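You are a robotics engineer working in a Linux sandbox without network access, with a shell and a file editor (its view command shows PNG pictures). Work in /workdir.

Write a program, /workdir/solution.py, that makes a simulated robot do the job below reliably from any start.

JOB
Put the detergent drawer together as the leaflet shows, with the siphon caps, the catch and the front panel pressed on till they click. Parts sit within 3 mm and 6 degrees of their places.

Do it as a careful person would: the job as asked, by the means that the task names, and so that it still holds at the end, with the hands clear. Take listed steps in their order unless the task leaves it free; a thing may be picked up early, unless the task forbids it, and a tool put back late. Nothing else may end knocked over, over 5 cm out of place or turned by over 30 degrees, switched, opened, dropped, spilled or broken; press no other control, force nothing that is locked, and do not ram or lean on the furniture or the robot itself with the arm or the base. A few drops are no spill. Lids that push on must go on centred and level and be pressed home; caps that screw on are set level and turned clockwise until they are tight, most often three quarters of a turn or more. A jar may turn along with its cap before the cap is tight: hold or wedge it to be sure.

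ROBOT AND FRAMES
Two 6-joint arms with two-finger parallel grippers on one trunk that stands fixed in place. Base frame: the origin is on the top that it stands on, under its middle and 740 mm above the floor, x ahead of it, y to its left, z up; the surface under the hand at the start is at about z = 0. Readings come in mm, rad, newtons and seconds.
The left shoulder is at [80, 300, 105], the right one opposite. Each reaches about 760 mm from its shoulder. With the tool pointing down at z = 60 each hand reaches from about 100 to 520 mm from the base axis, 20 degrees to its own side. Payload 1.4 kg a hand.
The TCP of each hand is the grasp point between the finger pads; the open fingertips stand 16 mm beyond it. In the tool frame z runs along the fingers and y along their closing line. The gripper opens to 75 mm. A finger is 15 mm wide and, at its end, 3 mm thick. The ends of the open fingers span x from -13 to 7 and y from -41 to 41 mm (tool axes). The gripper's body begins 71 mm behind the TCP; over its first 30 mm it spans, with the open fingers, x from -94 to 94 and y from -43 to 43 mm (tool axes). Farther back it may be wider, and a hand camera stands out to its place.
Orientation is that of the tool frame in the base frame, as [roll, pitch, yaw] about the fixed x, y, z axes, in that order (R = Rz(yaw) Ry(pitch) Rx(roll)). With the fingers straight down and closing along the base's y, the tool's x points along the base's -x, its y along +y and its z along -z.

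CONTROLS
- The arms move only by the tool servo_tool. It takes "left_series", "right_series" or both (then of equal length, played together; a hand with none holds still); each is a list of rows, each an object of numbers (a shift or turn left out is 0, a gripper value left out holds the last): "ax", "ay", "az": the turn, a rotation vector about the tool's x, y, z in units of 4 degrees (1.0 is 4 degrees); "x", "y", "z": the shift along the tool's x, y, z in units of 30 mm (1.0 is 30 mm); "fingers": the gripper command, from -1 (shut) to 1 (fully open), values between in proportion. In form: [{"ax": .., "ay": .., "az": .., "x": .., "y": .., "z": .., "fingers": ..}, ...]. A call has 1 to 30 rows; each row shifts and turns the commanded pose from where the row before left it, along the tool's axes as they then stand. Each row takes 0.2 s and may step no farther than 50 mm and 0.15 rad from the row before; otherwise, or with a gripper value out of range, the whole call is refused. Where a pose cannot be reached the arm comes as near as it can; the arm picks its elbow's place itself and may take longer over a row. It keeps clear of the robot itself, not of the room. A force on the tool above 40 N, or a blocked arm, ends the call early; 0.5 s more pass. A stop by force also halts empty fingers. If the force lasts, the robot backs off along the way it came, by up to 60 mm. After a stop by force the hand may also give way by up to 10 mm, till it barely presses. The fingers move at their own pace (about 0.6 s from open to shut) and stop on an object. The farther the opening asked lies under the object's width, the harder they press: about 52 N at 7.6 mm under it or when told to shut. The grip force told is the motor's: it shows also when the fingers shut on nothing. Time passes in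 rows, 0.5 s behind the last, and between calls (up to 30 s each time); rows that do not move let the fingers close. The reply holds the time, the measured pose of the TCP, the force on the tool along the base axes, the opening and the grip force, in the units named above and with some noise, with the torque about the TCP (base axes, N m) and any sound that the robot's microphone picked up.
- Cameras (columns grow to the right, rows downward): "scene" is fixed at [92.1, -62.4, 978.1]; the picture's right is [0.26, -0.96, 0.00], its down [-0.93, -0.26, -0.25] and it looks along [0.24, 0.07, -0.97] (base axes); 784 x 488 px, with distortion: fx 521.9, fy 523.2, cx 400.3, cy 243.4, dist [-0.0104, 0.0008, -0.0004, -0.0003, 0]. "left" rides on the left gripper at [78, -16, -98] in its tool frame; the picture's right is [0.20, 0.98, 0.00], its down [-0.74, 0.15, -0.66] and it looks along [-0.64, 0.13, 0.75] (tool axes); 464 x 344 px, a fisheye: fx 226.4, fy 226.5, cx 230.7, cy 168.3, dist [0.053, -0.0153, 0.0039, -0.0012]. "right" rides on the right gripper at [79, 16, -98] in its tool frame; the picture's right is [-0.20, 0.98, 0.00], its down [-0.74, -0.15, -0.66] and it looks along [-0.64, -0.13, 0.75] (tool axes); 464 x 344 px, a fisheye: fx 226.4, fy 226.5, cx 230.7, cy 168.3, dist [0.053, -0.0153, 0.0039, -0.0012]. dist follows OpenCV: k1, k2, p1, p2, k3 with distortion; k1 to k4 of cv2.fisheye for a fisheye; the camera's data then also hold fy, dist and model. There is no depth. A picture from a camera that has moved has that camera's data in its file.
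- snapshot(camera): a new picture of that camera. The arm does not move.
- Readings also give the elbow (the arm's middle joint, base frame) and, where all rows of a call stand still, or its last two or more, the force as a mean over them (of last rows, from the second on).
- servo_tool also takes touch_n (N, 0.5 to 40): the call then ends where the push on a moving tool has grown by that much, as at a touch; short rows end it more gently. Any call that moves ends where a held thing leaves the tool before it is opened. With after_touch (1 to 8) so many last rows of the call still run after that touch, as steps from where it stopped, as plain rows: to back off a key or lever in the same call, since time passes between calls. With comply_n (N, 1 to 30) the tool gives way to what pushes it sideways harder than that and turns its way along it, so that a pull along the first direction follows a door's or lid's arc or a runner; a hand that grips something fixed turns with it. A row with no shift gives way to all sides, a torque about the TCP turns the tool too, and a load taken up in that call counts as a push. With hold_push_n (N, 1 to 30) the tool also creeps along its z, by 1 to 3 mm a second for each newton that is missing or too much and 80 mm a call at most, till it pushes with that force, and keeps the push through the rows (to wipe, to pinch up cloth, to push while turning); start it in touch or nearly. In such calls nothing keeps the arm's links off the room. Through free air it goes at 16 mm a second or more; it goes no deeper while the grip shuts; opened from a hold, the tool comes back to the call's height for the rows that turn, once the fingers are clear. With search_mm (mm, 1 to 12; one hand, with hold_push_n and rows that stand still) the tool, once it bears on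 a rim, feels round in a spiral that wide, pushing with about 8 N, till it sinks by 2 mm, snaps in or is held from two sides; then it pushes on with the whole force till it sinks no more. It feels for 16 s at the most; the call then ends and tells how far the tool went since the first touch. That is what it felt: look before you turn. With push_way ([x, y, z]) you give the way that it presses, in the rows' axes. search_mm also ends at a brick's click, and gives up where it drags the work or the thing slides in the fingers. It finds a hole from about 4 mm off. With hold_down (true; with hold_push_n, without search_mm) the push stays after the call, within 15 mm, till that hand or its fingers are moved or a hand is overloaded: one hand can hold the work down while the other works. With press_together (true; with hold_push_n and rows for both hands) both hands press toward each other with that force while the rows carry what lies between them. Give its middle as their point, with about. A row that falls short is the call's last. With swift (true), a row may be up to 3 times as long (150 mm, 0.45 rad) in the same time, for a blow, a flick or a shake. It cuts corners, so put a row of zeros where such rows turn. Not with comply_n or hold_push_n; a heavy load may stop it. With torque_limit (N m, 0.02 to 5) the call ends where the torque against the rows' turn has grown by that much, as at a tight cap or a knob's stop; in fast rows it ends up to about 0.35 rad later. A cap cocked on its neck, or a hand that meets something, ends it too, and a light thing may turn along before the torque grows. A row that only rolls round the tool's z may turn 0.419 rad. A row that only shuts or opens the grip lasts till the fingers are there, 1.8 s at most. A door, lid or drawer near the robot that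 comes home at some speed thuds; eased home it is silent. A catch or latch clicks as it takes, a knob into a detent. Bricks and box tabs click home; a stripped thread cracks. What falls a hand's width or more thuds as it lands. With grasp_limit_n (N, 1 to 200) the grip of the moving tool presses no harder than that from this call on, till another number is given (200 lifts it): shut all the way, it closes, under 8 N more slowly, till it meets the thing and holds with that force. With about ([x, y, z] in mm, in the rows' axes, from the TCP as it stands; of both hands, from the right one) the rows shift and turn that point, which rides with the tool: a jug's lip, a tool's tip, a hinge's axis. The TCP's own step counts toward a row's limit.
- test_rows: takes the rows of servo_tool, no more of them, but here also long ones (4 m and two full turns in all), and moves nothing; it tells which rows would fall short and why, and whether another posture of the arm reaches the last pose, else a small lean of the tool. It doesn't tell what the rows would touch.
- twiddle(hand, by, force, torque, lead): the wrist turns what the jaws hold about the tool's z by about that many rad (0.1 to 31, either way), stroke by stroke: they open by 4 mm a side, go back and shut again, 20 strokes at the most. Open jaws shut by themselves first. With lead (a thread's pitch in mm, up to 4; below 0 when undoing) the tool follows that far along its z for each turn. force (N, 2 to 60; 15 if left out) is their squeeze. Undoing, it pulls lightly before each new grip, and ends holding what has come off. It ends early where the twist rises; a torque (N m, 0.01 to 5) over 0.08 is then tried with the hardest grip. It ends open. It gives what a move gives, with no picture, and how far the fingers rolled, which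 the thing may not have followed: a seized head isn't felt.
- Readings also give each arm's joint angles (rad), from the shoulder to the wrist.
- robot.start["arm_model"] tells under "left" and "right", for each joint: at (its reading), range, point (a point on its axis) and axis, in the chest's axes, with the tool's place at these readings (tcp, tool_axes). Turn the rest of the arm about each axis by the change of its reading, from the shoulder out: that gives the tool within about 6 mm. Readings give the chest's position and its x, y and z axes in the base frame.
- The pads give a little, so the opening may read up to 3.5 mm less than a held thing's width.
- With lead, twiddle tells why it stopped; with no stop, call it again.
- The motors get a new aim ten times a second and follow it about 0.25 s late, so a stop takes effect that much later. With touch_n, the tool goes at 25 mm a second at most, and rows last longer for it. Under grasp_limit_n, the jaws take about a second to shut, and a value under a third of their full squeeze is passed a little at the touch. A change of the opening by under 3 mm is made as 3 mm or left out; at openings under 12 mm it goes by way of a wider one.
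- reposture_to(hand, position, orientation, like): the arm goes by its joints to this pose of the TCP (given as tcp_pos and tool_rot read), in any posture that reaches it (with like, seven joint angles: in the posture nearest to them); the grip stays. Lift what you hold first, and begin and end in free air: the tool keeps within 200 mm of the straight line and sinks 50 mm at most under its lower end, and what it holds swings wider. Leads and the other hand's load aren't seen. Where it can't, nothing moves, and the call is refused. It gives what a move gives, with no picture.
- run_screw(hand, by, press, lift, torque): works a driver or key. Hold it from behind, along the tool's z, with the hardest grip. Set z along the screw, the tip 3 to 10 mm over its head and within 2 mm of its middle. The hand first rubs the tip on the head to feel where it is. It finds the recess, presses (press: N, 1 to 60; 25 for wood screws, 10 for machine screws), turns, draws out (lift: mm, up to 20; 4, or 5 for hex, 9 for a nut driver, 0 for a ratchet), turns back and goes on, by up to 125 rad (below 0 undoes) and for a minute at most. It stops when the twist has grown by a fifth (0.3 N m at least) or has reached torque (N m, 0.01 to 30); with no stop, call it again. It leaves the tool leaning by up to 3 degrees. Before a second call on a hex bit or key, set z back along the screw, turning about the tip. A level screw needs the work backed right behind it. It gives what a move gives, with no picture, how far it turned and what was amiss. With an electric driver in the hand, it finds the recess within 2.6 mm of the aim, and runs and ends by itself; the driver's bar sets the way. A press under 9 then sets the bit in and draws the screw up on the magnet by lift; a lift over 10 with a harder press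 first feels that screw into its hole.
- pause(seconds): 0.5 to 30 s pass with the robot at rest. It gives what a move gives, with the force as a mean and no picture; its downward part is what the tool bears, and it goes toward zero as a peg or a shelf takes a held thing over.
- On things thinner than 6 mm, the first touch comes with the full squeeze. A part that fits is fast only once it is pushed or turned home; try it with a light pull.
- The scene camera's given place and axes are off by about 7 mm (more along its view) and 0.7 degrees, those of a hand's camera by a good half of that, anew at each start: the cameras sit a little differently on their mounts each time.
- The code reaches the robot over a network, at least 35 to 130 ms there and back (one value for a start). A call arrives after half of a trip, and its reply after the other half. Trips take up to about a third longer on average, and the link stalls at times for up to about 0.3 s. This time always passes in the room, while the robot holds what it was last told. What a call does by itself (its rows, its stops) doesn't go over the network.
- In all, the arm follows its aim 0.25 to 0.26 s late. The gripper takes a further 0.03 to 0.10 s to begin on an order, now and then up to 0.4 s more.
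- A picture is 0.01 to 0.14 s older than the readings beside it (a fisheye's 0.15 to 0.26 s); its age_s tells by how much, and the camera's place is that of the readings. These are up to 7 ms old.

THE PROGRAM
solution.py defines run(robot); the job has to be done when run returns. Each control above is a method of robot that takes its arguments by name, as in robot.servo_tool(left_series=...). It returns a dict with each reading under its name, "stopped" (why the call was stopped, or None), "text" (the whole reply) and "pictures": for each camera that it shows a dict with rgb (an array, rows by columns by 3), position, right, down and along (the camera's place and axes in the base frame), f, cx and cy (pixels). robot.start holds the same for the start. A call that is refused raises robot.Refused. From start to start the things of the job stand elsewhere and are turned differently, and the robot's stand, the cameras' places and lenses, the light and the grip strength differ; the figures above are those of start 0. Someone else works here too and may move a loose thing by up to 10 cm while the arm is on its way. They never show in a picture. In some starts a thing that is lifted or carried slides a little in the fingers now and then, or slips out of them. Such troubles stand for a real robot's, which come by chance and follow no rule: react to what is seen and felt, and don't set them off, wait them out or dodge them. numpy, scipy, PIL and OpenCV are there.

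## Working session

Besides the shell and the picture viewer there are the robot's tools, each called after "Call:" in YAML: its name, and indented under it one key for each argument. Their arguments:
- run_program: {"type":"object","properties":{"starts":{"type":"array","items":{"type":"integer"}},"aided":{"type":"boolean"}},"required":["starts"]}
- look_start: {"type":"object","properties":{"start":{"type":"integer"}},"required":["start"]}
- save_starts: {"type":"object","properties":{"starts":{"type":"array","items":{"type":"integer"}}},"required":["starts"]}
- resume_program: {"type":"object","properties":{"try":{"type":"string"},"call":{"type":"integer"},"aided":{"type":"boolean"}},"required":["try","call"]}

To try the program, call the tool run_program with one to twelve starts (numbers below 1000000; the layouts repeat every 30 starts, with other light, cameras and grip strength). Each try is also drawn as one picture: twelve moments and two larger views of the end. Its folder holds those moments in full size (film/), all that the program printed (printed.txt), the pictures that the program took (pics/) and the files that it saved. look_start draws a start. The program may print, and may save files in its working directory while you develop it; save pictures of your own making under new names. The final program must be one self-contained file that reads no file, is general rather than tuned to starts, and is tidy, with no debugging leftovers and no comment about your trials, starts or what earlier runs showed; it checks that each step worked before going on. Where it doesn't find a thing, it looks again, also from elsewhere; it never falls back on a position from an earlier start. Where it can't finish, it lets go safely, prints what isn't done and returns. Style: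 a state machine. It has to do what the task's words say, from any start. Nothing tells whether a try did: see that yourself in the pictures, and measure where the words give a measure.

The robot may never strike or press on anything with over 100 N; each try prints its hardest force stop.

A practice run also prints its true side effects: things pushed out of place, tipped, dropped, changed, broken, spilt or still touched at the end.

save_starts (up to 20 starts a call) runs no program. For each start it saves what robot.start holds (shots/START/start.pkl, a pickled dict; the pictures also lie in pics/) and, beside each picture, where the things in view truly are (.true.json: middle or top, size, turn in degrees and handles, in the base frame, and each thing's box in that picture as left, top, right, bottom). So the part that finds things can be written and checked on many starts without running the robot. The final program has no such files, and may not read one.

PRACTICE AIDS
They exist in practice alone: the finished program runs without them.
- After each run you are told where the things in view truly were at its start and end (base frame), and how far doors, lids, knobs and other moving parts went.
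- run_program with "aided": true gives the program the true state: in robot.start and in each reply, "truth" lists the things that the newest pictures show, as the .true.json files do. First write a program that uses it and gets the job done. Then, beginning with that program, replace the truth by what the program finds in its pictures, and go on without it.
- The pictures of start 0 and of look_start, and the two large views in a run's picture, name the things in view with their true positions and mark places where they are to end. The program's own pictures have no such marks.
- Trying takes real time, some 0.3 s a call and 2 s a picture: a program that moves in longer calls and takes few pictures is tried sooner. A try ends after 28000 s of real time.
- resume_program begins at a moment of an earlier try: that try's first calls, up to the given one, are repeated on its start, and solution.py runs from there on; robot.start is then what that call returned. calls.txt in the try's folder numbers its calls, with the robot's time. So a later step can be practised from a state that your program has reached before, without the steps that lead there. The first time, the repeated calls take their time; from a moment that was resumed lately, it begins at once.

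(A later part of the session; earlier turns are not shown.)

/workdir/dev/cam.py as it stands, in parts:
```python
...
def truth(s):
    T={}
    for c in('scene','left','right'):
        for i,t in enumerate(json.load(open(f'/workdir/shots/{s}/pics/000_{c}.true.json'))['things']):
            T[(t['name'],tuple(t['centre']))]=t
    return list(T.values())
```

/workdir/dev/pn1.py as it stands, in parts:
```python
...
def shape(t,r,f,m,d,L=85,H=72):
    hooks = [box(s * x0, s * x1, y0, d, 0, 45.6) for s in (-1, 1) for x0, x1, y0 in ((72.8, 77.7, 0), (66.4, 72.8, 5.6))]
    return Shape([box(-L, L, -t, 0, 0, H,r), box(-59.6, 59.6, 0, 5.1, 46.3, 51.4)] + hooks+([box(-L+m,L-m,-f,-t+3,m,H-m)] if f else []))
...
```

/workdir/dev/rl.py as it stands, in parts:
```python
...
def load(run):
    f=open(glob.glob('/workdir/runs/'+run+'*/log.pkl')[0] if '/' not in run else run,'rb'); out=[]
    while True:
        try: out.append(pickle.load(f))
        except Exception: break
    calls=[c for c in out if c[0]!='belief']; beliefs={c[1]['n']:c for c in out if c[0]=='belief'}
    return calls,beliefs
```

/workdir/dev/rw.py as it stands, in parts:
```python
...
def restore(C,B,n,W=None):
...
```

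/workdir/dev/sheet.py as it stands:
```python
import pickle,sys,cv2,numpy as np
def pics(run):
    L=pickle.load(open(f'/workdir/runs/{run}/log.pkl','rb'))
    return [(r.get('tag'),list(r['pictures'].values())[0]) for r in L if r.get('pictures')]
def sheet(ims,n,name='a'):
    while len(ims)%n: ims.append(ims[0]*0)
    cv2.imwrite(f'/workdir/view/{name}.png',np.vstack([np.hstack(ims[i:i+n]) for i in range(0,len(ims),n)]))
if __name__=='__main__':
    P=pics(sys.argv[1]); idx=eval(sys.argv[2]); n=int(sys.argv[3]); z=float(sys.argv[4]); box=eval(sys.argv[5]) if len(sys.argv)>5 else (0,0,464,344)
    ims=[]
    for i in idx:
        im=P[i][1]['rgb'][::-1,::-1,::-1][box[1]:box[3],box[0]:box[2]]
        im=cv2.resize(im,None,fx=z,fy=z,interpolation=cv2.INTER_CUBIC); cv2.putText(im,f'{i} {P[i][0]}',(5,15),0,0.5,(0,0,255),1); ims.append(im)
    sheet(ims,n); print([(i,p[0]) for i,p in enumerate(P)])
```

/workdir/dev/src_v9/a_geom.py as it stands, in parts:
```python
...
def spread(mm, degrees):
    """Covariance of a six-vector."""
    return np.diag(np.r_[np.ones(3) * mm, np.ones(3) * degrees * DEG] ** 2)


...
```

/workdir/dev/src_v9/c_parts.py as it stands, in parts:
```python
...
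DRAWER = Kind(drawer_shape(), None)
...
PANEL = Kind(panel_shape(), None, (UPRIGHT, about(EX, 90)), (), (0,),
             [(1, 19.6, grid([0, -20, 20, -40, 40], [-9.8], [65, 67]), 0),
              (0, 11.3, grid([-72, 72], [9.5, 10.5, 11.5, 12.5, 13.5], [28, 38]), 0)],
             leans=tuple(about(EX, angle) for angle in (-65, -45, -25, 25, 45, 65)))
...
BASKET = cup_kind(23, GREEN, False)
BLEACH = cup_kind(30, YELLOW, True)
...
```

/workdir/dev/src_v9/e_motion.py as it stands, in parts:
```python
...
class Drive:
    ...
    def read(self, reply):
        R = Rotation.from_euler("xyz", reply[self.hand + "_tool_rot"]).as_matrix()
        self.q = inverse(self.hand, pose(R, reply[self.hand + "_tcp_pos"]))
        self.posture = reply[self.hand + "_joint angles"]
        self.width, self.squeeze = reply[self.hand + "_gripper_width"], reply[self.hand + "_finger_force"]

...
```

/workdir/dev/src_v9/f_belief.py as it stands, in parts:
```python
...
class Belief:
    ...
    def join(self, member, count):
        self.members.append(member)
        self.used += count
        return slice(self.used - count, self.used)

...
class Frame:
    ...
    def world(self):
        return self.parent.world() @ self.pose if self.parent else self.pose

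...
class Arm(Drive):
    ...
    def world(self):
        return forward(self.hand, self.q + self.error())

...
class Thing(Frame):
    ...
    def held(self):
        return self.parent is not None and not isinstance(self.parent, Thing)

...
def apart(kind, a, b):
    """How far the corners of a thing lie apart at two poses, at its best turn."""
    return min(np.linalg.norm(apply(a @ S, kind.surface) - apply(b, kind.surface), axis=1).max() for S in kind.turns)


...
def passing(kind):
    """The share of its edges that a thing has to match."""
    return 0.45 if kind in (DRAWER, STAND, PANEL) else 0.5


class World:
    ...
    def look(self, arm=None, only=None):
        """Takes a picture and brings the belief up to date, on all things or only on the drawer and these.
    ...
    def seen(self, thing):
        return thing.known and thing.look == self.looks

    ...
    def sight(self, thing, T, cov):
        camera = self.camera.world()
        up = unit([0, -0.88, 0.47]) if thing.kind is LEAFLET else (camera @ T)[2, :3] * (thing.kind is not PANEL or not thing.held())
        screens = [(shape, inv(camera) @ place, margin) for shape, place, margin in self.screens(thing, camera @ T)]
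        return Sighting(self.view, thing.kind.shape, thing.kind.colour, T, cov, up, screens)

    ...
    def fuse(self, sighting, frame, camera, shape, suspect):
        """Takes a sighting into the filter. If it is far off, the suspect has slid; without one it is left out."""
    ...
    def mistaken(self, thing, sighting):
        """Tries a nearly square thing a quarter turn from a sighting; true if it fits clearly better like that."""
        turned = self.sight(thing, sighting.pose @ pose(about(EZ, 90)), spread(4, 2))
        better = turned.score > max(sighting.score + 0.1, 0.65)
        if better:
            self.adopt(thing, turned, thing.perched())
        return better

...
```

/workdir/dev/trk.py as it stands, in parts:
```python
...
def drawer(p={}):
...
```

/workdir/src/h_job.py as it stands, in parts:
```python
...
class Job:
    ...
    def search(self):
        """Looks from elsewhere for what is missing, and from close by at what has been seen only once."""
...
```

```bash
cd /workdir; sed -n 1,400p src/f_belief.py
```

```text
# ---------------------------------------------------------------- what is where

STATES = 132
DRIFT = 0.005  # rad by which a joint's reading is off, beyond its steady error
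LINKS = [Shape([drum(0, 36, UPPER_ARM, 36)], 50), Shape([drum(-20, 40, FOREARM[2], 36, FOREARM[0] + 8)], 50)]
MOTOR = Shape([Solid(46 * unit(grid(*[(-1, 0, 1)] * 3)))], 50)


class Belief:
    """One Kalman filter over the arms' reading errors and the poses of the cameras and the things."""

    def __init__(self):
        self.cov = np.zeros((STATES, STATES))
        self.members, self.used = [], 0

    def join(self, member, count):
        self.members.append(member)
        self.used += count
        return slice(self.used - count, self.used)

    def transform(self, rows, slopes):
        """Replaces some states by sums of all."""
        self.cov[rows] = slopes @ self.cov
        self.cov[:, rows] = self.cov @ slopes.T

    def update(self, slopes, information, pull):
        """Takes in a measurement of slopes @ state, given as its information and information times residual."""
        gain = self.cov @ slopes.T @ np.linalg.inv(np.eye(len(slopes)) + information @ slopes @ self.cov @ slopes.T)
        step = gain @ pull
        self.cov -= gain @ information @ slopes @ self.cov
        self.cov = (self.cov + self.cov.T) / 2
        for member in self.members:
            member.correct(step[member.rows])


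class Frame:
    """An uncertain pose within another frame."""

    def __init__(self, belief, parent, place, cov):
        self.belief, self.rows = belief, belief.join(self, 6)
        self.put(parent, place, cov)

    def put(self, parent, place, cov):
        self.parent, self.pose = parent, place
        self.belief.cov[self.rows] = self.belief.cov[:, self.rows] = 0
        self.loosen(cov)

    def move_to(self, parent):
        """Hands the frame over to another parent, where it is."""
        self.pose, slopes = self.within(parent) if parent else (self.world(), self.motion())
        self.parent = parent
        self.belief.transform(self.rows, slopes)

    def loosen(self, cov):
        self.belief.cov[self.rows, self.rows] += cov

    def correct(self, step):
        self.pose = self.pose @ nudge(step)

    def world(self):
        return self.parent.world() @ self.pose if self.parent else self.pose

    def motion(self):
        """How the frame moves, in its own axes, with the filter's states."""
        slopes = adjoint(inv(self.pose)) @ self.parent.motion() if self.parent else np.zeros((6, STATES))
        slopes[:, self.rows] += np.eye(6)
        return slopes

    def within(self, other):
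        """The pose in another frame, and how that moves with the states."""
        T = inv(other.world()) @ self.world()
        return T, self.motion() - adjoint(inv(T)) @ other.motion()


class Arm(Drive):
    """An arm whose true joint angles are its readings plus a steady and a drifting error."""

    def __init__(self, robot, hand, belief):
        self.belief, self.rows = belief, belief.join(self, 12)
        self.errors, self.shunned = np.zeros(12), []
        belief.cov[self.rows, self.rows] = np.diag(np.r_[[0.03] * 6, [DRIFT] * 6] ** 2)
        self.tool = Frame(belief, self, np.eye(4), spread(1.5, 0.4))
        self.camera = Frame(belief, self.tool, drawn_mount(hand), spread(4, 0.4))
        super().__init__(robot, hand)

    def take(self, reply):
        before = self.q
        super().take(reply)
        kept = np.exp(-np.linalg.norm(self.q - before) / 1.5 - 0.03)
        rows = slice(self.rows.start + 6, self.rows.stop)
        self.errors[6:] *= kept
        self.belief.cov[rows] *= kept
        self.belief.cov[:, rows] *= kept
        self.belief.cov[rows, rows] += np.eye(6) * DRIFT ** 2 * (1 - kept ** 2)

    def correct(self, step):
        self.errors += step

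    def error(self):
        return self.errors[:6] + self.errors[6:]

    def world(self):
        return forward(self.hand, self.q + self.error())

    def motion(self):
        slopes = np.zeros((6, STATES))
        slopes[:, self.rows] = np.tile(jacobian(self.hand, self.q + self.error()), 2)
        return slopes

    def joints_for(self, T):
        """The readings at which the tool truly has these poses."""
        return inverse(self.hand, T @ inv(self.tool.pose)) - self.error()

    def tool_at(self, q):
        return forward(self.hand, q + self.error()) @ self.tool.pose

    def run_up(self, T):
        """Joint steps over which the tool comes down to this pose, each long enough to take up the gears' slack."""
        q = self.joints_for(T)
        for height in (8, 12, 16, 20):
            down = (self.joints_for(shifted(T, -4 * EZ)) - q) * height / 4
            steps = np.where(down < 0, -1, 1) * np.maximum(np.abs(down), RUN_UP)
            if self.tool_at(q - steps)[2, 3] > T[2, 3] + 6:
                break
        return steps

    def screens(self, margin):
        """The arm's shapes, with their poses and margins, as they hide things from a camera."""
        q = self.q + self.error()
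        places = chain(self.hand, q)[1]
        links = [pose(rolls(2, -SIDE[self.hand] * q[0]) @ rolls(1, pitch), place) for pitch, place in zip(np.cumsum(q[1:3]), places)]
        motors = [(MOTOR, pose(None, place), 4) for place in (*places[1:], arm_balls(self.hand, q)[-1])]
        return [(gripper(round(self.width)), self.tool.world(), margin)] + [(s, T, 4) for s, T in zip(LINKS, links)] + motors


class Thing(Frame):
    """A part, or something else on the table. Its parent is what it stands in or is held by."""

    def __init__(self, belief, name, kind):
        super().__init__(belief, None, np.eye(4), 0)
        self.name, self.kind = name, kind
        self.known = self.confirmed = self.oriented = self.handled = self.fitted = False
        self.score = self.look = 0

    def middle(self):
        return apply(self.world(), self.kind.shape.middle)

    def perched(self):
        """Whether it lies on or leans against something."""
        return apart(self.kind, self.world(), levelled(self.kind, self.world())) > 4

    def lay(self, place, mm, degrees, perched=False):
        """Takes it to rest about at this pose. The catch, and the panel unless it lies flat, look much the same either way round."""
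        place = place if perched else levelled(self.kind, place)
        self.put(None, place, on_table(place, self.kind, mm, degrees, perched))
        self.known, self.oriented = True, not (self.kind is CATCH or self.kind is PANEL and place[2, 2] > 0.2)

    def turn_over(self, S):
        """Describes it anew after a turn that leaves it the same."""
        slopes = np.zeros((6, STATES))
        slopes[:, self.rows] = adjoint(inv(S))
        self.pose = self.pose @ S
        self.belief.transform(self.rows, slopes)

    def rides_on(self, other):
        return self.parent is other or isinstance(self.parent, Thing) and self.parent.rides_on(other)

    def held(self):
        return self.parent is not None and not isinstance(self.parent, Thing)

    def slide(self, mm, degrees):
        """Covariance of a slide: in the fingers, in its seat or on the table."""
        if self.held():
            A = adjoint(inv(self.pose) @ pose(None, PAD))
            return A @ spread(mm * np.array([1, 0.1, 1]), degrees * np.array([0.3, 1, 0.3])) @ A.T
        return spread(mm, degrees) if self.parent else on_table(self.world(), self.kind, mm, degrees, self.perched())

    def unsettle(self, mm, degrees):
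        self.loosen(self.slide(mm, degrees))

    def pinch(self, arm, grasp):
        """Takes it into the fingers, which centre it and turn it to their faces."""
        self.move_to(arm.tool)
        point, normal = apply(grasp, PAD), self.pose[:3, :3] @ grasp[:3, 1]
        squared = pose(Rotation.align_vectors([EY], [normal])[0].as_matrix() @ self.pose[:3, :3])
        self.pose = shifted(squared, apply(self.pose, point) * [1, 0, 1] - apply(squared, point))
        A = adjoint(inv(self.pose) @ pose(None, PAD))
        slopes = np.zeros((6, STATES))
        slopes[:, self.rows] = A @ np.diag([1, 0, 1, 0, 1, 0]) @ np.linalg.inv(A)
        self.belief.transform(self.rows, slopes)
        self.loosen(A @ spread([0.7, 0.4, 0.7], [1, 1.5, 1]) @ A.T)
        self.handled, self.fitted, arm.clicked = True, False, False


def on_table(T, kind, mm, degrees, perched=False):
    """Covariance of a pose that may slide and turn on the table; perched on something, it may also rise and tilt."""
    A = adjoint(inv(T) @ pose(None, apply(T, kind.shape.middle)))
    rise, tilt = (8, 450 / kind.shape.radius) if perched else (0.2, 0.1)
    return A @ spread([mm, mm, rise], [tilt, tilt, degrees]) @ A.T


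def apart(kind, a, b):
    """How far the corners of a thing lie apart at two poses, at its best turn."""
    return min(np.linalg.norm(apply(a @ S, kind.surface) - apply(b, kind.surface), axis=1).max() for S in kind.turns)


def nearest_rest(kind, T):
    """Of a thing's ways to rest on the table, the one nearest to a pose."""
    return max(kind.rests, key=lambda rest: max(rest[2, :3] @ (T @ S)[2, :3] for S in kind.turns))


def nearest_turn(kind, T, wanted):
    """The turn that leaves a thing the same and brings its pose nearest to the wanted one."""
    return max(kind.turns, key=lambda S: np.trace((T @ S)[:3, :3].T @ wanted[:3, :3]))


def levelled(kind, T):
    """The pose nearest to this one in which a thing rests on the table."""
    rest = max((rest @ S for rest in kind.rests for S in kind.turns), key=lambda turned: turned[2, :3] @ T[2, :3])
    M = T[:3, :3] @ rest[:3, :3].T
    flat = pose(turn(np.arctan2(M[1, 0] - M[0, 1], M[0, 0] + M[1, 1]) * EZ)) @ rest
    return shifted(flat, (apply(T, kind.shape.middle) - apply(flat, kind.shape.middle)) * [1, 1, 0])


def misjudgement(shape, T):
    """Covariance of the errors that all edges share when a camera has a shape at this pose."""
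    ray = shape.middle - inv(T)[:3, 3]
    mm = 0.001 * np.linalg.norm(ray) * (1 + shape.rounding.max() / 2)
    depth = np.r_[0.001 * ray * np.linalg.norm(ray) / shape.radius, 0, 0, 0]
    A = adjoint(pose(None, shape.middle))
    return A @ (spread(mm, mm / shape.levers / DEG) + np.outer(depth, depth)) @ A.T


def passing(kind):
    """The share of its edges that a thing has to match."""
    return 0.45 if kind in (DRAWER, STAND, PANEL) else 0.5


class World:
    """The things on the table, found and followed in the cameras' pictures."""

    def __init__(self, robot):
        self.robot, self.belief = robot, Belief()
        self.arms = [Arm(robot, hand, self.belief) for hand in HANDS]
        self.arms[0].other, self.arms[1].other = self.arms[::-1]
        self.guise = Frame(self.belief, None, np.eye(4), 0)
        self.overhead = Frame(self.belief, None, View(robot.start["pictures"]["scene"]).told, spread(8, 0.7))
        kinds = {"drawer": DRAWER, "leaflet": LEAFLET, "panel": PANEL, "softener cup": SOFTENER, "bleach cup": BLEACH,
                 "basket": BASKET, "catch": CATCH, "stand": STAND, "gate": GATE, "first cap": CAP, "second cap": CAP}
        self.things = {name: Thing(self.belief, name, kind) for name, kind in kinds.items()}
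        self.drawer, self.stand, self.gate = (self.things[name] for name in ("drawer", "stand", "gate"))
        self.looks = 0
        for arm in self.arms:
            self.view = View(robot.start["pictures"][arm.hand])
            self.see_fingers(arm)

    def known(self, but=None):
        return [t for t in self.things.values() if t.known and t is not but]

    def pinch(self, thing, arm, grasp):
        """Gives a thing to an arm. Its camera will always misjudge it in the same way: that is the thing's guise."""
        thing.pinch(arm, grasp)
        self.guise.put(thing, np.eye(4), misjudgement(thing.kind.shape, thing.within(arm.camera)[0]))

    def load(self, arm):
        """Points on what an arm holds, in the tool's frame."""
        return next((apply(t.pose, t.kind.surface) for t in self.things.values() if t.parent is arm.tool), None)

    def look(self, arm=None, only=None):
        """Takes a picture and brings the belief up to date, on all things or only on the drawer and these.

        Where the drawer doesn't show, the parts that are fitted to it stand in for it.
        """
        name = arm.hand if arm else "scene"
        self.view = View(self.robot.snapshot(camera=name)["pictures"][name])
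        self.camera = arm.camera if arm else self.overhead
        self.looks += 1
        self.see_drawer()
        things = [t for t in self.things.values()
                  if t is not self.drawer and (only is None or t in only or t.fitted and not self.seen(self.drawer))]
        eye = self.camera.world()[:3, 3]
        order = sorted(things, key=lambda t: np.linalg.norm(t.middle() - eye) / t.kind.shape.radius * (1 + 9 * (t.kind is LEAFLET)))
        missed = [t for t in order if t.known and not self.follow(t)]
        for thing in things:
            lost = not thing.known or thing in missed and not self.follow(thing)
            if lost and thing.parent in (None, self.stand) and self.steady():
                self.seek(thing)

    def see_drawer(self):
        """Follows the drawer; where it fits badly, looks for a better fit, turned any way or shifted."""
        drawer = self.drawer
        missed = drawer.known and not self.follow(drawer)
        if not drawer.known or missed or self.seen(drawer) and drawer.score < 0.6:
            self.seek(drawer, 0.7 * drawer.known)
        if missed and not self.seen(drawer):
            self.trail(drawer)

    def seen(self, thing):
        return thing.known and thing.look == self.looks

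    def steady(self):
        """Whether the camera's pose beside the drawer is known well."""
        slopes = self.camera.within(self.drawer)[1][3:]
        return self.drawer.known and np.trace(slopes @ self.belief.cov @ slopes.T) < (2.5 * DEG) ** 2

    def screens(self, thing, place):
        """All that may hide a thing at this pose: shapes, their poses and margins."""
        shapes = [s for arm in self.arms for s in arm.screens(0.3 if thing.parent is arm.tool else 1.5)]
        for other in self.things.values():
            if other.rides_on(thing):
                shapes.append((other.kind.shape, place @ inv(thing.world()) @ other.world(), 0.3))
            elif other.known and other is not thing:
                shapes.append((other.kind.shape, other.world(), 0.3 if thing.rides_on(other) else 0.8))
        return shapes

    def sight(self, thing, T, cov):
        camera = self.camera.world()
        up = unit([0, -0.88, 0.47]) if thing.kind is LEAFLET else (camera @ T)[2, :3] * (thing.kind is not PANEL or not thing.held())
        screens = [(shape, inv(camera) @ place, margin) for shape, place, margin in self.screens(thing, camera @ T)]
        return Sighting(self.view, thing.kind.shape, thing.kind.colour, T, cov, up, screens)

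    def sight_at(self, thing, place, perched):
        """Fits a thing from a guess at its place in the room."""
        kind, guess = thing.kind, inv(self.camera.world()) @ place
        slopes = adjoint(inv(guess)) @ self.camera.motion()
        loose = on_table(place, kind, 20, 4) if kind is LEAFLET else on_table(place, kind, 2 + 0.05 * kind.shape.radius, 6, perched)
        return self.sight(thing, guess, loose + slopes @ self.belief.cov @ slopes.T * (0.05 if self.steady() else 0.5))

    def fuse(self, sighting, frame, camera, shape, suspect):
        """Takes a sighting into the filter. If it is far off, the suspect has slid; without one it is left out."""
        T, slopes = frame.within(camera)
        damping = np.linalg.inv(np.eye(6) + sighting.information @ misjudgement(shape, T) * (0.2 if frame is self.guise else 1))
        information = damping @ sighting.information
        pull = damping @ (sighting.pull + sighting.information @ offset(inv(T) @ sighting.pose))
        if shape is CAP.shape:
            information[5] = information[:, 5] = pull[5] = 0
        expected = information + information @ slopes @ self.belief.cov @ slopes.T @ information
        surprise = pull @ np.linalg.solve(expected + 1e-6 * np.diag(np.diag(expected)) + 1e-9 * np.eye(6), pull)
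        if surprise > 30 and suspect:
            move = offset(inv(T) @ sighting.pose)
            degrees = np.linalg.norm(move[3:]) / DEG * (suspect.kind.shape is shape)
            suspect.unsettle(max(np.linalg.norm(move[:3]), 3), max(degrees, 100 / suspect.kind.shape.radius))
        elif surprise > 60:
            return False
        self.belief.update(slopes, information, pull)
        return True

    def adopt(self, thing, sighting, perched=False):
        """Takes a thing to be where a sighting has it."""
        thing.lay(self.camera.world() @ sighting.pose, 60, 20, perched)
        self.fuse(sighting, thing, self.camera, thing.kind.shape, thing)
        thing.score, thing.look = sighting.score, self.looks

    def see_fingers(self, arm):
        T, slopes = arm.tool.within(arm.camera)
        shape = finger_ends(OPEN + 1.3)
        sighting = Sighting(self.view, shape, DARK, T, slopes @ self.belief.cov @ slopes.T + spread(0.3, 0.01), -EZ)
        if sighting.score > 0.4:
            self.fuse(sighting, arm.tool, arm.camera, shape, None)

    def follow(self, thing):
        """Fits a thing near where it is thought to be; false if the picture should show it there but doesn't."""
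        own = thing.held() and thing.parent is self.camera.parent
        frame, shape = self.guise if own else thing, thing.kind.shape
        T, slopes = frame.within(self.camera)
        distance = np.linalg.norm(apply(T, shape.middle))
        if self.seen(thing) or shape.radius / distance * self.view.focal[0] < 7:
            return True
        cov = slopes @ self.belief.cov @ slopes.T
        if thing is not self.drawer and not thing.held() and not self.steady():
            return True
        sighting = self.sight(thing, T, cov * 1.5 + spread(0.2, 0.2))
        if sighting.length < 40 or sighting.seen < 0.2:
            return True
        sure = 0.28 if thing.held() and thing.kind.colour and not own else 0.58
        if thing is self.drawer:
            doubtful, slide, better = 0.8, thing.slide(10, 3), sighting.score + 0.08
        else:
            doubtful = 0 if thing.fitted or not (thing.parent or thing.handled) else 0.42 if own else 0.7 if thing.parent else 0.8
            slide, better = thing.slide(max(shape.radius / 12, 4), 6), max(sighting.score + 0.12, sure)
        if sighting.score < doubtful:
            wider = self.sight(thing, T, cov * 1.5 + spread(0.2, 0.2) + slide)
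            sighting = wider if wider.score > better and wider.seen > 0.6 * sighting.seen else sighting
        squarish = thing.kind in (BASKET, BLEACH) and not thing.parent
        if squarish and sighting.score < 0.78 and sighting.seen > 0.5 and self.mistaken(thing, sighting):
            return True
        thing.score = sighting.score
        if thing.fitted:
            suspect = self.drawer if sighting.score > 0.7 else None
        else:
            suspect = thing if sighting.score > sure or not thing.handled else None
        needed = 0.7 if own and thing.kind is PANEL else min(passing(thing.kind), sure)
        if sighting.score > needed and self.fuse(sighting, frame, self.camera, shape, suspect):
            thing.look = self.looks
            thing.confirmed |= self.camera is not self.overhead
        return self.seen(thing) or sighting.seen < (0.3 if thing is self.drawer else 0.4)

    def mistaken(self, thing, sighting):
        """Tries a nearly square thing a quarter turn from a sighting; true if it fits clearly better like that."""
        turned = self.sight(thing, sighting.pose @ pose(about(EZ, 90)), spread(4, 2))
```

```bash
cd /workdir; cat dev/lk.sh dev/ov.py; grep -E "^\[(80|82|85|88|89|91|96|99|100) " runs/032_start237/trace.txt | grep look | cut -c1-330; python3 dev/ov.py 032_start237 82 85 88 89 96 100
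```

```text
#!/bin/bash
# lk.sh run from to name: looks at one thing
awk -F'[][ ]' -v a=$2 -v b=$3 '$2>=a && $2<=b' runs/$1/trace.txt | grep -E "truth|  look" | sed -E "s/^\[([0-9]+) [0-9]+s\] +look ([a-z]).* ($4:[^ ]*).*/|\1\2 \3/; s/^\[([0-9]+) [0-9]+s\] +look ([a-z]).*/|\1\2 -/; s/.*truth.* $4(\([^)]*\)).*/\1/; /truth/d; s/$4://" | paste -sd' ' | cut -c1-${5:-4000}
"ov.py run n n n ...: overlays side by side"
import sys,glob,cv2,numpy as np
d=glob.glob('/workdir/runs/'+sys.argv[1])[0]; ims=[cv2.imread('%s/ov/%04d.jpg'%(d,int(n))) for n in sys.argv[2:]]
ims=[cv2.resize(i,(928,688)) if i.shape[1]!=928 else i for i in ims]
n=2 if len(ims)<5 else 3
while len(ims)%n: ims.append(ims[0]*0)
im=np.vstack([np.hstack(ims[i:i+n]) for i in range(0,len(ims),n)])
if n==3: im=cv2.resize(im,None,fx=2/3,fy=2/3,interpolation=cv2.INTER_AREA)
cv2.imwrite('/workdir/view/a.png',im)
[80 166s]   look left drawer:0.89/89% panel:MISS(0.51) | unknown:
[82 172s]   look left drawer:0.92/79% softener:0.87/72% leaflet:0.79/51% panel:MISS(0.49) | unknown:
[85 180s]   look right drawer:0.66/21% panel:0.66/77%  | unknown:
[88 185s]   look left drawer:0.92/89% panel:MISS(0.40) | unknown:
[89 185s]   look right panel:0.64/78%  | unknown:
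[91 188s]   look left drawer:0.91/83% panel:MISS(0.47) | unknown:
[96 197s]   look right panel:0.51/91%  | unknown:
[99 202s]   look left drawer:0.87/83% panel:MISS(0.52) | unknown:
[100 202s]   look right panel:0.59/93%  | unknown:
```

View /workdir/view/a.png

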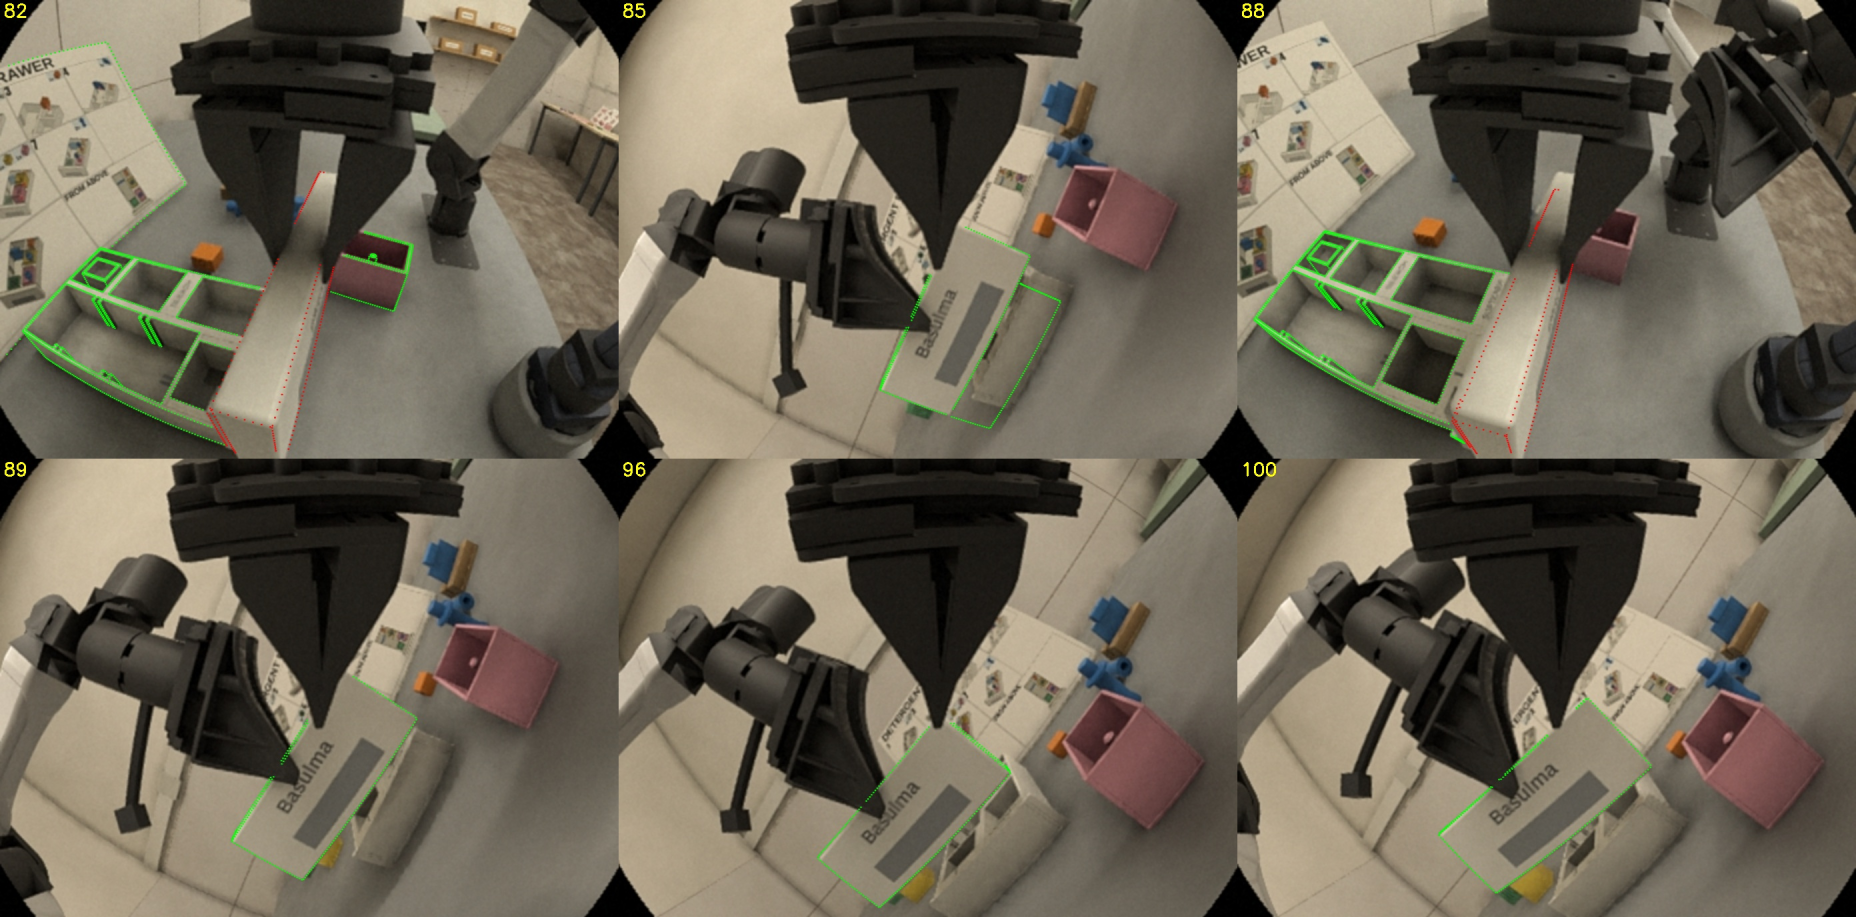

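```bash
cd /workdir; cat > dev/thin.py <<'E'
import glob,re,sys,numpy as np
rows=[]
for d in sorted(glob.glob('runs/02[2-9]*')+glob.glob('runs/032*')):
    try: L=open(d+'/trace.txt').read().split('\n')
    except: continue
    prev=None; cur=None; state=''; pend=None
    for l in L:
        m=re.match(r'\[(\d+) \d+s\] (\w+) (.*?) ?cpu',l)
        if m: state=m.group(2)+' '+m.group(3)
        m=re.match(r'\[(\d+) \d+s\] +look (\w+) .*?drawer:([\d.]+)/(\d+)%',l)
        if m: cur=(int(m[1]),m[2],float(m[3]),int(m[4]),state,l)
        elif ' look ' in l: cur=None
        m=re.search(r'vs truth.* drawer\((\S+) (\S+) (\S+) t\S+ y(\S+)/(\S+?)\)',l)
        if m and cur:
            e=np.array([float(m[1]),float(m[2])])
            if prev is not None: rows.append((d[5:],*cur[:5],np.linalg.norm(e-prev)))
            prev=e; cur=None
A=np.array([(r[3],r[4],r[6]) for r in rows]); late=np.array([r[1]>30 for r in rows])
for lo,hi in ((20,25),(25,30),(30,35),(35,45),(45,60),(60,101)):
    for a,b in ((0,.6),(.6,.7),(.7,.8),(.8,1.1)):
        m=late&(A[:,1]>=lo)&(A[:,1]<hi)&(A[:,0]>=a)&(A[:,0]<b)
        print('seen %d-%d score %.1f: n %4d jumps>5 %2d |'%(lo,hi,a,m.sum(),(A[m,2]>5).sum()),end=' ')
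    print()
for r in rows:
    if r[1]>30 and r[6]>6 and r[4]<50: print(*r[:6],round(r[6]))
E
python3 dev/thin.py; sed -n 400,554p src/f_belief.py
```

```text
seen 20-25 score 0.0: n   54 jumps>5  1 | seen 20-25 score 0.6: n   48 jumps>5  3 | seen 20-25 score 0.7: n   66 jumps>5  0 | seen 20-25 score 0.8: n  173 jumps>5  0 | 
seen 25-30 score 0.0: n   75 jumps>5  4 | seen 25-30 score 0.6: n   63 jumps>5  0 | seen 25-30 score 0.7: n   90 jumps>5  0 | seen 25-30 score 0.8: n  231 jumps>5  1 | 
seen 30-35 score 0.0: n   86 jumps>5  1 | seen 30-35 score 0.6: n  138 jumps>5  1 | seen 30-35 score 0.7: n  109 jumps>5  1 | seen 30-35 score 0.8: n  336 jumps>5  0 | 
seen 35-45 score 0.0: n  156 jumps>5  0 | seen 35-45 score 0.6: n  208 jumps>5  0 | seen 35-45 score 0.7: n  363 jumps>5  0 | seen 35-45 score 0.8: n  756 jumps>5  1 | 
seen 45-60 score 0.0: n  224 jumps>5  2 | seen 45-60 score 0.6: n  340 jumps>5  0 | seen 45-60 score 0.7: n  610 jumps>5  2 | seen 45-60 score 0.8: n 1169 jumps>5  1 | 
seen 60-101 score 0.0: n  158 jumps>5  0 | seen 60-101 score 0.6: n  224 jumps>5  0 | seen 60-101 score 0.7: n  560 jumps>5  0 | seen 60-101 score 0.8: n 1854 jumps>5  3 | 
022_start158 88 left 0.56 19 hook panel 16
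027_start180 380 left 0.49 26 straddle second cap 9
027_start180 388 left 0.52 25 carry second cap 8
027_start188 205 left 0.64 21 hook panel 8
028_start193 93 left 0.98 28 hook panel 6
028_start201 141 left 0.51 27 check panel 17
028_start201 168 left 0.58 20 carry panel 28
028_start201 313 right 0.5 33 find_ribs catch 13
028_start201 404 scene 0.63 20 carry catch 27
028_start201 1044 right 0.53 28 find_ribs catch 9
029_start206 335 left 0.66 33 enter first cap 6
029_start206 337 right 0.76 46 enter first cap 6
032_start237 85 right 0.66 21 watch panel 23
        turned = self.sight(thing, sighting.pose @ pose(about(EZ, 90)), spread(4, 2))
        better = turned.score > max(sighting.score + 0.1, 0.65)
        if better:
            self.adopt(thing, turned, thing.perched())
        return better

    def trail(self, thing):
        """Looks for a thing by its edges alone, farther and farther round the place where it was."""
        T, slopes = thing.within(self.camera)
        cov = slopes @ self.belief.cov @ slopes.T + on_table(thing.world(), thing.kind, 10, 3)
        best = None
        for shift in sorted(grid(range(-100, 101, 25), range(-100, 101, 25), [0]), key=np.linalg.norm)[1:61]:
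            sighting = self.sight(thing, T @ pose(None, shift), cov)
            if sighting.seen > 0.25 and sighting.score > (best.score if best else max(0.55, thing.score + 0.2)):
                best = sighting
                if best.score > 0.7:
                    break
        if best:
            self.adopt(thing, best)

    def face(self, panel):
        """Tells the panel's front from its back by its dark recess; false if the picture leaves that open."""
        T, slopes = panel.within(self.camera)
        facing = T if inv(T)[1, 3] < 0 else T @ ABOUT_FACE
        dark = recess(self.view, facing)
        place = facing if dark > 0.2 else facing @ ABOUT_FACE
        cov = slopes @ self.belief.cov @ slopes.T + spread([5, 2, 0.3], [0.2, 0.2, 1])
        best = max((self.sight(panel, place @ pose(None, x * EX), cov) for x in (0, -12, 12, -24, 24)), key=lambda fit: fit.support)
        blank = dark < 0.14 and self.seen(panel) and best.seen > 0.85 and unit(inv(facing)[:3, 3])[1] < -0.45
        told = best.score > 0.5 and (dark > 0.25 or blank)
        if told:
            self.adopt(panel, best, panel.perched())
        return told

    def uncovered(self, thing):
        """The pixels in which a thing may be sought: not the robot's, the leaflet's, or those of its like."""
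        view, camera = self.view, self.camera.world()
        uv = np.stack(np.meshgrid(*[np.arange(1.5, n, 4) for n in view.light.shape[::-1]]), -1)
        rays = view.rays(uv).reshape(-1, 3) @ camera[:3, :3].T
        ends = camera[:3, 3] + rays * (camera[2, 3] / np.maximum(-rays[:, 2], 0.05))[:, None]
        free = np.ones(len(ends), bool)
        covers = [s for arm in self.arms for s in arm.screens(3)]
        covers += [(t.kind.shape.hull, t.world(), 8 if t.kind is LEAFLET else 3) for t in self.known(thing)
                   if (t.kind.colour == thing.kind.colour or t.kind is LEAFLET) and not t.rides_on(thing)]
        for shape, T, margin in covers:
            free &= ~shape.hides(apply(inv(T), camera[:3, 3]), apply(inv(T), ends), margin)
        free = cv2.resize(free.reshape(uv.shape[:2]).astype(np.float32), view.light.shape[::-1]) > 0.5
        if thing.kind.colour in (BROWN, None):
            free &= cv2.dilate(view.share(BLUE), np.ones((3, 3), np.uint8)) < 0.5
        return (free * view.usable).astype(np.float32)

    def ground(self, uv, height):
        """Where the rays through pixels meet a level."""
        camera = self.camera.world()
        rays = self.view.rays(uv) @ camera[:3, :3].T
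        return camera[:3, 3] + rays * ((camera[2, 3] - height) / np.maximum(-rays[..., 2], 0.05))[..., None]

    def seeds(self, kind, share):
        """Places on the table where the picture has much of a colour."""
        if kind is LEAFLET:
            return grid(range(430, 680, 60), range(-420, 321, 60), [0])
        rows, columns = np.nonzero(cv2.erode((share > 0.5).astype(np.uint8), np.ones((3, 3), np.uint8)))
        places = self.ground(np.c_[columns, rows], kind.shape.middle[2]) * [1, 1, 0]
        front, side = (560, 560) if kind is DRAWER else (680, 760)
        places = places[(places[:, 0] > -20) & (places[:, 0] < front) & (np.abs(places[:, 1]) < side)]
        seeds = []
        while len(places) > 8 and len(seeds) < 12:
            near = np.linalg.norm(places[::len(places) // 100 + 1, None, :2] - places[:, :2], axis=2) < kind.shape.radius * 0.8
            seeds.append(places[near[near.sum(1).argmax()]].mean(0))
            places = places[np.linalg.norm(places - seeds[-1], axis=1) > kind.shape.radius * 0.8]
        return seeds

    def perches(self, kind, seeds):
        """Places in, on and against the drawer and the stand that the camera could take for these on the table."""
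        eye = self.camera.world()[:3, 3] - kind.shape.middle[2] * EZ
        levels = grid([self.drawer], (FLOOR, RIM / 2, RIM)) + grid([self.stand], (10, 21))
        places = [(under, seed + (eye - seed) * level / eye[2]) for seed in seeds for under, level in levels if under.known]
        return [p for under, p in places if under.kind.shape.hull.distance(apply(inv(under.world()), p)) < 15]

    def propped(self, thing, T):
        """Whether a thing at this pose has another one to lean on."""
        return any(t.kind.shape.hull.distance(apply(inv(t.world()) @ T, thing.kind.surface)).min() < 10 for t in self.known(thing))

    def guesses(self, thing, share, free):
        """Poses at which a thing's silhouette suits the picture, the best first, each with the number of its way to lie."""
        kind, view, back = thing.kind, self.view, inv(self.camera.world())
        found, seeds = [], self.seeds(kind, share * free)
        if thing.handled and kind is not PANEL:
            seeds += self.perches(kind, seeds)
        for seed, (number, rest) in itertools.product(seeds, enumerate(kind.ways if thing.handled else kind.ways[:kind.usual])):
            upright = abs(rest[2, 2]) > 0.9
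            period = 15 if kind is CAP and upright else 180 if upright and len(kind.turns) > 1 else 360
            for yaw in (-97, -90, -83) if kind is LEAFLET else range(0, period, 15):
                T = pose(about(EZ, yaw), seed) @ rest
                middle = apply(T, kind.shape.middle)
                local = apply(back, middle)
                size = kind.shape.radius / np.linalg.norm(local) * view.focal[0]
                if 7 < size < 260 and local[2] > 0.3 * np.linalg.norm(local):
                    score, shift = contrast(view, kind, back @ T, share, free, int(min(size * 0.6, 14 if kind is LEAFLET else 40)))
                    T = shifted(T, self.ground(view.project(local) + shift, middle[2]) - middle)
                    if score > 0.3 and (number < len(kind.rests) or self.propped(thing, T)):
                        found.append((score, T, number))
        best = []
        for score, T, number in sorted(found, key=lambda f: -f[0])[:60 + 100 * thing.handled]:
            same = (n == number and apart(kind, T, other) < min(0.6 * kind.shape.radius, 18 + 100 * (kind.colour is None))
                    for _, other, n in best)
            if len(best) < 8 + 8 * thing.handled and (not best or score > 0.7 * best[0][0]) and not any(same):
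                best.append((score, T, number))
        return best

    def seek_in_stand(self, gate, share, free):
        """Looks for the gate all along its stand's slot; true if it is there."""
        (T, slopes), best = self.stand.within(self.camera), None
        for x in sorted(range(-56, 57, 8), key=abs):
            place = shifted(SLOT, x * EX)
            moves = adjoint(inv(place)) @ slopes
            play = spread([4, 1.5, 0.3 + abs(x) / 30], [4, 0.3 + abs(x) / 8, 1.5])
            sighting = self.sight(gate, T @ place, moves @ self.belief.cov @ moves.T + play)
            if sighting.seen > 0.25 and sighting.score > (best[0].score + 0.03 if best else 0.55):
                if contrast(self.view, GATE, sighting.pose, share, free, 0)[0] > 0.4:
                    best = sighting, place, play
        if best:
            gate.put(self.stand, *best[1:])
            self.fuse(best[0], gate, self.camera, GATE.shape, gate)
            gate.known, gate.oriented, gate.score, gate.look = True, True, best[0].score, self.looks
        return bool(best)

    def seek(self, thing, least=0):
        """Looks for a thing anywhere in the picture. The gate begins in its stand, and is not to be taken for a cap."""
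        kind = thing.kind
        if kind is CAP and not (self.gate.known or self.gate.handled):
            return
        share, free = self.view.share(kind.colour), self.uncovered(thing)
        if kind is GATE and (self.stand.known and self.seek_in_stand(thing, share, free) or not (thing.confirmed or thing.handled)):
            return
        results = []
        for score, T, number in self.guesses(thing, share, free):
            perched = number >= len(kind.rests) or T[2, 3] > kind.rests[number][2, 3] + 1
            sighting = self.sight_at(thing, T, perched)
            score = contrast(self.view, kind, sighting.pose, share, free, 0)[0]
            if sighting.score > max(passing(kind), least) and sighting.seen > 0.5 and score > (0.3 if kind in (DRAWER, LEAFLET) else 0.55):
                merit = sighting.score + score - 0.12 * (number >= kind.usual) - 0.06 * perched
                results.append((merit, sighting, perched))
                if kind is DRAWER and sighting.score > 0.7:
                    break
        if results:
            before, oriented = thing.world(), thing.known and thing.oriented
            self.adopt(thing, *max(results, key=lambda result: result[0])[1:])
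            thing.turn_over(nearest_turn(kind, thing.world(), before))
            unmoved = apart(kind, before, thing.world()) < 8
            thing.oriented |= oriented and unmoved
            thing.confirmed = thing.confirmed and unmoved or kind is LEAFLET
        elif thing.known and kind not in (DRAWER, LEAFLET):
            thing.known = thing.confirmed and contrast(self.view, kind, thing.within(self.camera)[0], share, free, 3)[0] > 0.25
```

```bash
cd /workdir; python3 - <<'E'
p='src/f_belief.py'; s=open(p).read()
old=s[s.index("        sure = 0.28 if thing.held()"):s.index("    def mistaken(")]
new='''        glimpse = thing is self.drawer and sighting.seen < 0.3
        sure = 0.75 if glimpse else 0.28 if thing.held() and thing.kind.colour and not own else 0.58
        if thing is self.drawer:
            doubtful, slide, better = 0.8, thing.slide(10, 3), max(sighting.score + 0.08, sure * glimpse)
        else:
            doubtful = 0 if thing.fitted or not (thing.parent or thing.handled) else 0.42 if own else 0.7 if thing.parent else 0.8
            slide, better = thing.slide(max(shape.radius / 12, 4), 6), max(sighting.score + 0.12, sure)
        if sighting.score < doubtful:
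            wider = self.sight(thing, T, cov * 1.5 + spread(0.2, 0.2) + slide)
            sighting = wider if wider.score > better and wider.seen > 0.6 * sighting.seen else sighting
        squarish = thing.kind in (BASKET, BLEACH) and not thing.parent
        if squarish and sighting.score < 0.78 and sighting.seen > 0.5 and self.mistaken(thing, sighting):
            return True
        thing.score = sighting.score
        if thing.fitted:
            suspect = self.drawer if sighting.score > 0.7 else None
        else:
            suspect = thing if sighting.score > sure or not (thing.handled or glimpse) else None
        needed = 0.7 if own and thing.kind is PANEL else min(passing(thing.kind), sure)
        if sighting.score > needed and self.fuse(sighting, frame, self.camera, shape, suspect):
            thing.look = self.looks
            thing.confirmed |= self.camera is not self.overhead
        return self.seen(thing) or sighting.seen < (0.3 if thing is self.drawer else 0.4)

'''
open(p,'w').write(s.replace(old,new))
E
diff dev/src_v9/f_belief.py src/f_belief.py; cat dev/rw.py dev/jl.py | head -70; ls runs/032_start237 runs/032_start237/jobs | head -30 | paste -sd' '
```

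```text
375c375,376
<         sure = 0.28 if thing.held() and thing.kind.colour and not own else 0.58
---
>         glimpse = thing is self.drawer and sighting.seen < 0.3
>         sure = 0.75 if glimpse else 0.28 if thing.held() and thing.kind.colour and not own else 0.58
377c378
<             doubtful, slide, better = 0.8, thing.slide(10, 3), sighting.score + 0.08
---
>             doubtful, slide, better = 0.8, thing.slide(10, 3), max(sighting.score + 0.08, sure * glimpse)
391c392
<             suspect = thing if sighting.score > sure or not thing.handled else None
---
>             suspect = thing if sighting.score > sure or not (thing.handled or glimpse) else None
"a World restored from a run's belief dump before picture n"
from lib import *
from rl import load
def restore(C,B,n,W=None):
    class R:
        start=C[0][2]
        def snapshot(s,camera): return C[s.n][2]
    if W is None: W=World(R())
    W.robot.n=n; _,k,d=B[n]; c=d['cov']; W.belief.cov=c.copy() if len(c)==STATES else np.insert(np.insert(c,[48]*6,0,0),[48]*6,0,1); W.overhead.pose=d['overhead']; W.looks=d['looks']
    for a,(q,e,w,t,c) in zip(W.arms,d['arms']): a.q,a.errors,a.width,a.tool.pose,a.camera.pose=q,e.copy(),w,t,c
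    par={**W.things,**{a.hand:a.tool for a in W.arms}}
    for name,(v,p) in d['things'].items(): vars(W.things[name]).update({k:x for k,x in v.items() if k!='rows'}); W.things[name].parent=par.get(p)
    if 'guise' in d: W.guise.pose,W.guise.parent=d['guise'][0],par.get(d['guise'][1])
    else:
        for t in W.things.values():
            if t.held(): W.guise.put(t,np.eye(4),misjudgement(t.kind.shape,t.within(t.parent.parent.camera)[0]))
    arm=next((a for a in W.arms if a.hand==k['arm']),None); only=k['only'] and [W.things[x] for x in k['only']]
    return W,arm,only
def setview(W,C,n,arm):
    W.view=View(list(C[n][2]['pictures'].values())[0]); W.camera=arm.camera if arm else W.overhead
"load a job pickle without a robot"
import pickle as _pk, lib
from lib import *
G = vars(lib)
class _L(_pk.Unpickler):
    def persistent_load(s, n): return None if n in ('robot', 'none') else next(x for x in STEPS if x.part == n[5:]) if n.startswith('step:') else G[n]
def job(run, name): return _L(open('/workdir/runs/%s/jobs/%s.pkl' % (run, name), 'rb')).load()
runs/032_start237: calls.txt film film.png jobs log.pkl ov pics printed.txt solution.py trace.txt  runs/032_start237/jobs: 0_survey.pkl 116_start_over.pkl 117_carry.pkl 121_watch.pkl 124_hook.pkl 12_next_step.pkl 12_plan.pkl 12_reach.pkl 12_search.pkl 138_start_over.pkl 139_carry.pkl 139_put_away.pkl 143_set_down.pkl 149_release.pkl 14_straddle.pkl 153_find_front.pkl 153_plan.pkl
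```

```bash
cd /workdir/dev; cat lib.py rl.py | head -30; cat > glimpse.py <<'E'
"replays every look in which the drawer was only glimpsed, with the present source"
from rw import *
import glob,re,sys
for d in sorted(sum((glob.glob('/workdir/runs/'+p) for p in sys.argv[1:]),[])):
    ns=[(int(m[1]),float(m[2]),int(m[3])) for m in re.finditer(r'\[(\d+) \d+s\] +look \w+ .*?drawer:([\d.]+)/(\d+)%',open(d+'/trace.txt').read()) if int(m[3])<30 and float(m[2])<0.8]
    if not ns: continue
    C,B=load(d.split('/')[-1])[:2]; W=None; out=[]
    for n,sc,seen in ns:
        W,arm,only=restore(C,B,n,W); a=W.drawer.world()
        if not W.drawer.known: continue
        held=[t for t in W.things.values() if t.held()]; h0=held and held[0].pose
        W.look(arm,only); j=apart(DRAWER,a,W.drawer.world()); hj=apart(held[0].kind,h0,held[0].pose) if held else 0
        if not W.seen(W.drawer) or j>3 or hj>3: out.append('%d(%.2f/%d): %s %.2f jump %.0f hand %.0f'%(n,sc,seen,'seen' if W.seen(W.drawer) else 'left out',W.drawer.score,j,hj))
    print(d[-12:],len(ns),'; '.join(out),flush=True)
E
timeout 550 python3 glimpse.py '032*' '029*' '028*19?' '027*18[08]'
```

```text
import pickle,time,sys,json,glob,os
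for f in sorted(glob.glob('/workdir/src/*.py')): exec(compile(open(f).read(),f,'exec'))
np.set_printoptions(linewidth=200,suppress=True,precision=2)
from sheet import sheet
def overlay(W,z=2):
    v=W.view; im=cv2.resize(v.rgb[:,:,::-1],None,fx=z,fy=z,interpolation=cv2.INTER_CUBIC)
    for t in W.known():
        T=t.within(W.camera)[0]
        try: o=Outline(v,t.kind.shape,t.kind.colour,T,t.world()[2,:3],[(a,inv(W.camera.world())@b,c) for a,b,c in W.screens(t,t.world())])
        except Exception as e: continue
        for u in o.uv: cv2.circle(im,tuple(int(a) for a in((u+.5)*z-.5)*16),10,(0,255,0) if W.seen(t) else (0,0,255),-1,cv2.LINE_AA,4)
    return im[::-1,::-1].copy() if v.fisheye else im
NAMES={'drawer':'detergent drawer','leaflet':'detergent drawer leaflet','panel':'drawer front panel','basket':'tablet basket','catch':'release catch','gate':'liquid gate','first cap':'siphon cap','second cap':'siphon cap'}
def versus(W,truth):
    out=[]
    for n,t in W.things.items():
        c=[x for x in truth if x['name']==NAMES.get(n,n)]
        if not t.known: out.append(n+':?'); continue
        if not c: continue
        m=t.middle(); x=min(c,key=lambda x:np.linalg.norm(m-x['centre'])); tilt=np.degrees(np.arccos(np.clip(t.world()[2,2],-1,1)))
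        out.append(f"{n}:{np.linalg.norm((m-x['centre'])[:2]):.0f}"+('' if abs(tilt-x['tilt'])<10 else ' TILT')+f"({t.score:.2f}{'*' if W.seen(t) else ''})")
    return ' '.join(out)
"reading a run's log"
import pickle,glob
def load(run):
    f=open(glob.glob('/workdir/runs/'+run+'*/log.pkl')[0] if '/' not in run else run,'rb'); out=[]
    while True:
        try: out.append(pickle.load(f))
        except Exception: break
    calls=[c for c in out if c[0]!='belief']; beliefs={c[1]['n']:c for c in out if c[0]=='belief'}
027_start180 4 380(0.49/26): left out 0.41 jump 0 hand 0; 388(0.52/25): seen 0.52 jump 11 hand 0
027_start188 7 143(0.61/26): seen 0.61 jump 0 hand 6
028_start192 12 
028_start193 2 
028_start194 3 
028_start195 3 
028_start196 1 
028_start197 3 313(0.57/24): left out 0.44 jump 0 hand 0
028_start199 2 
029_start204 3 
029_start205 6 60(0.53/28): seen 0.53 jump 0 hand 3
029_start206 8 
029_start207 5 
029_start208 7 
029_start211 12 417(0.47/20): left out 0.39 jump 0 hand 0; 431(0.53/22): left out 0.44 jump 0 hand 1
029_start212 9 373(0.49/25): left out 0.38 jump 0 hand 0; 392(0.48/28): left out 0.38 jump 0 hand 0; 420(0.47/25): seen 0.47 jump 3 hand 0
029_start213 12 
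029_start214 10 
029_start215 3 357(0.61/23): seen 0.61 jump 3 hand 0
032_start229 5 
032_start233 5 
032_start237 8 85(0.66/21): seen 0.55 jump 1 hand 16
032_start239 8 84(0.71/25): seen 0.71 jump 1 hand 5
```

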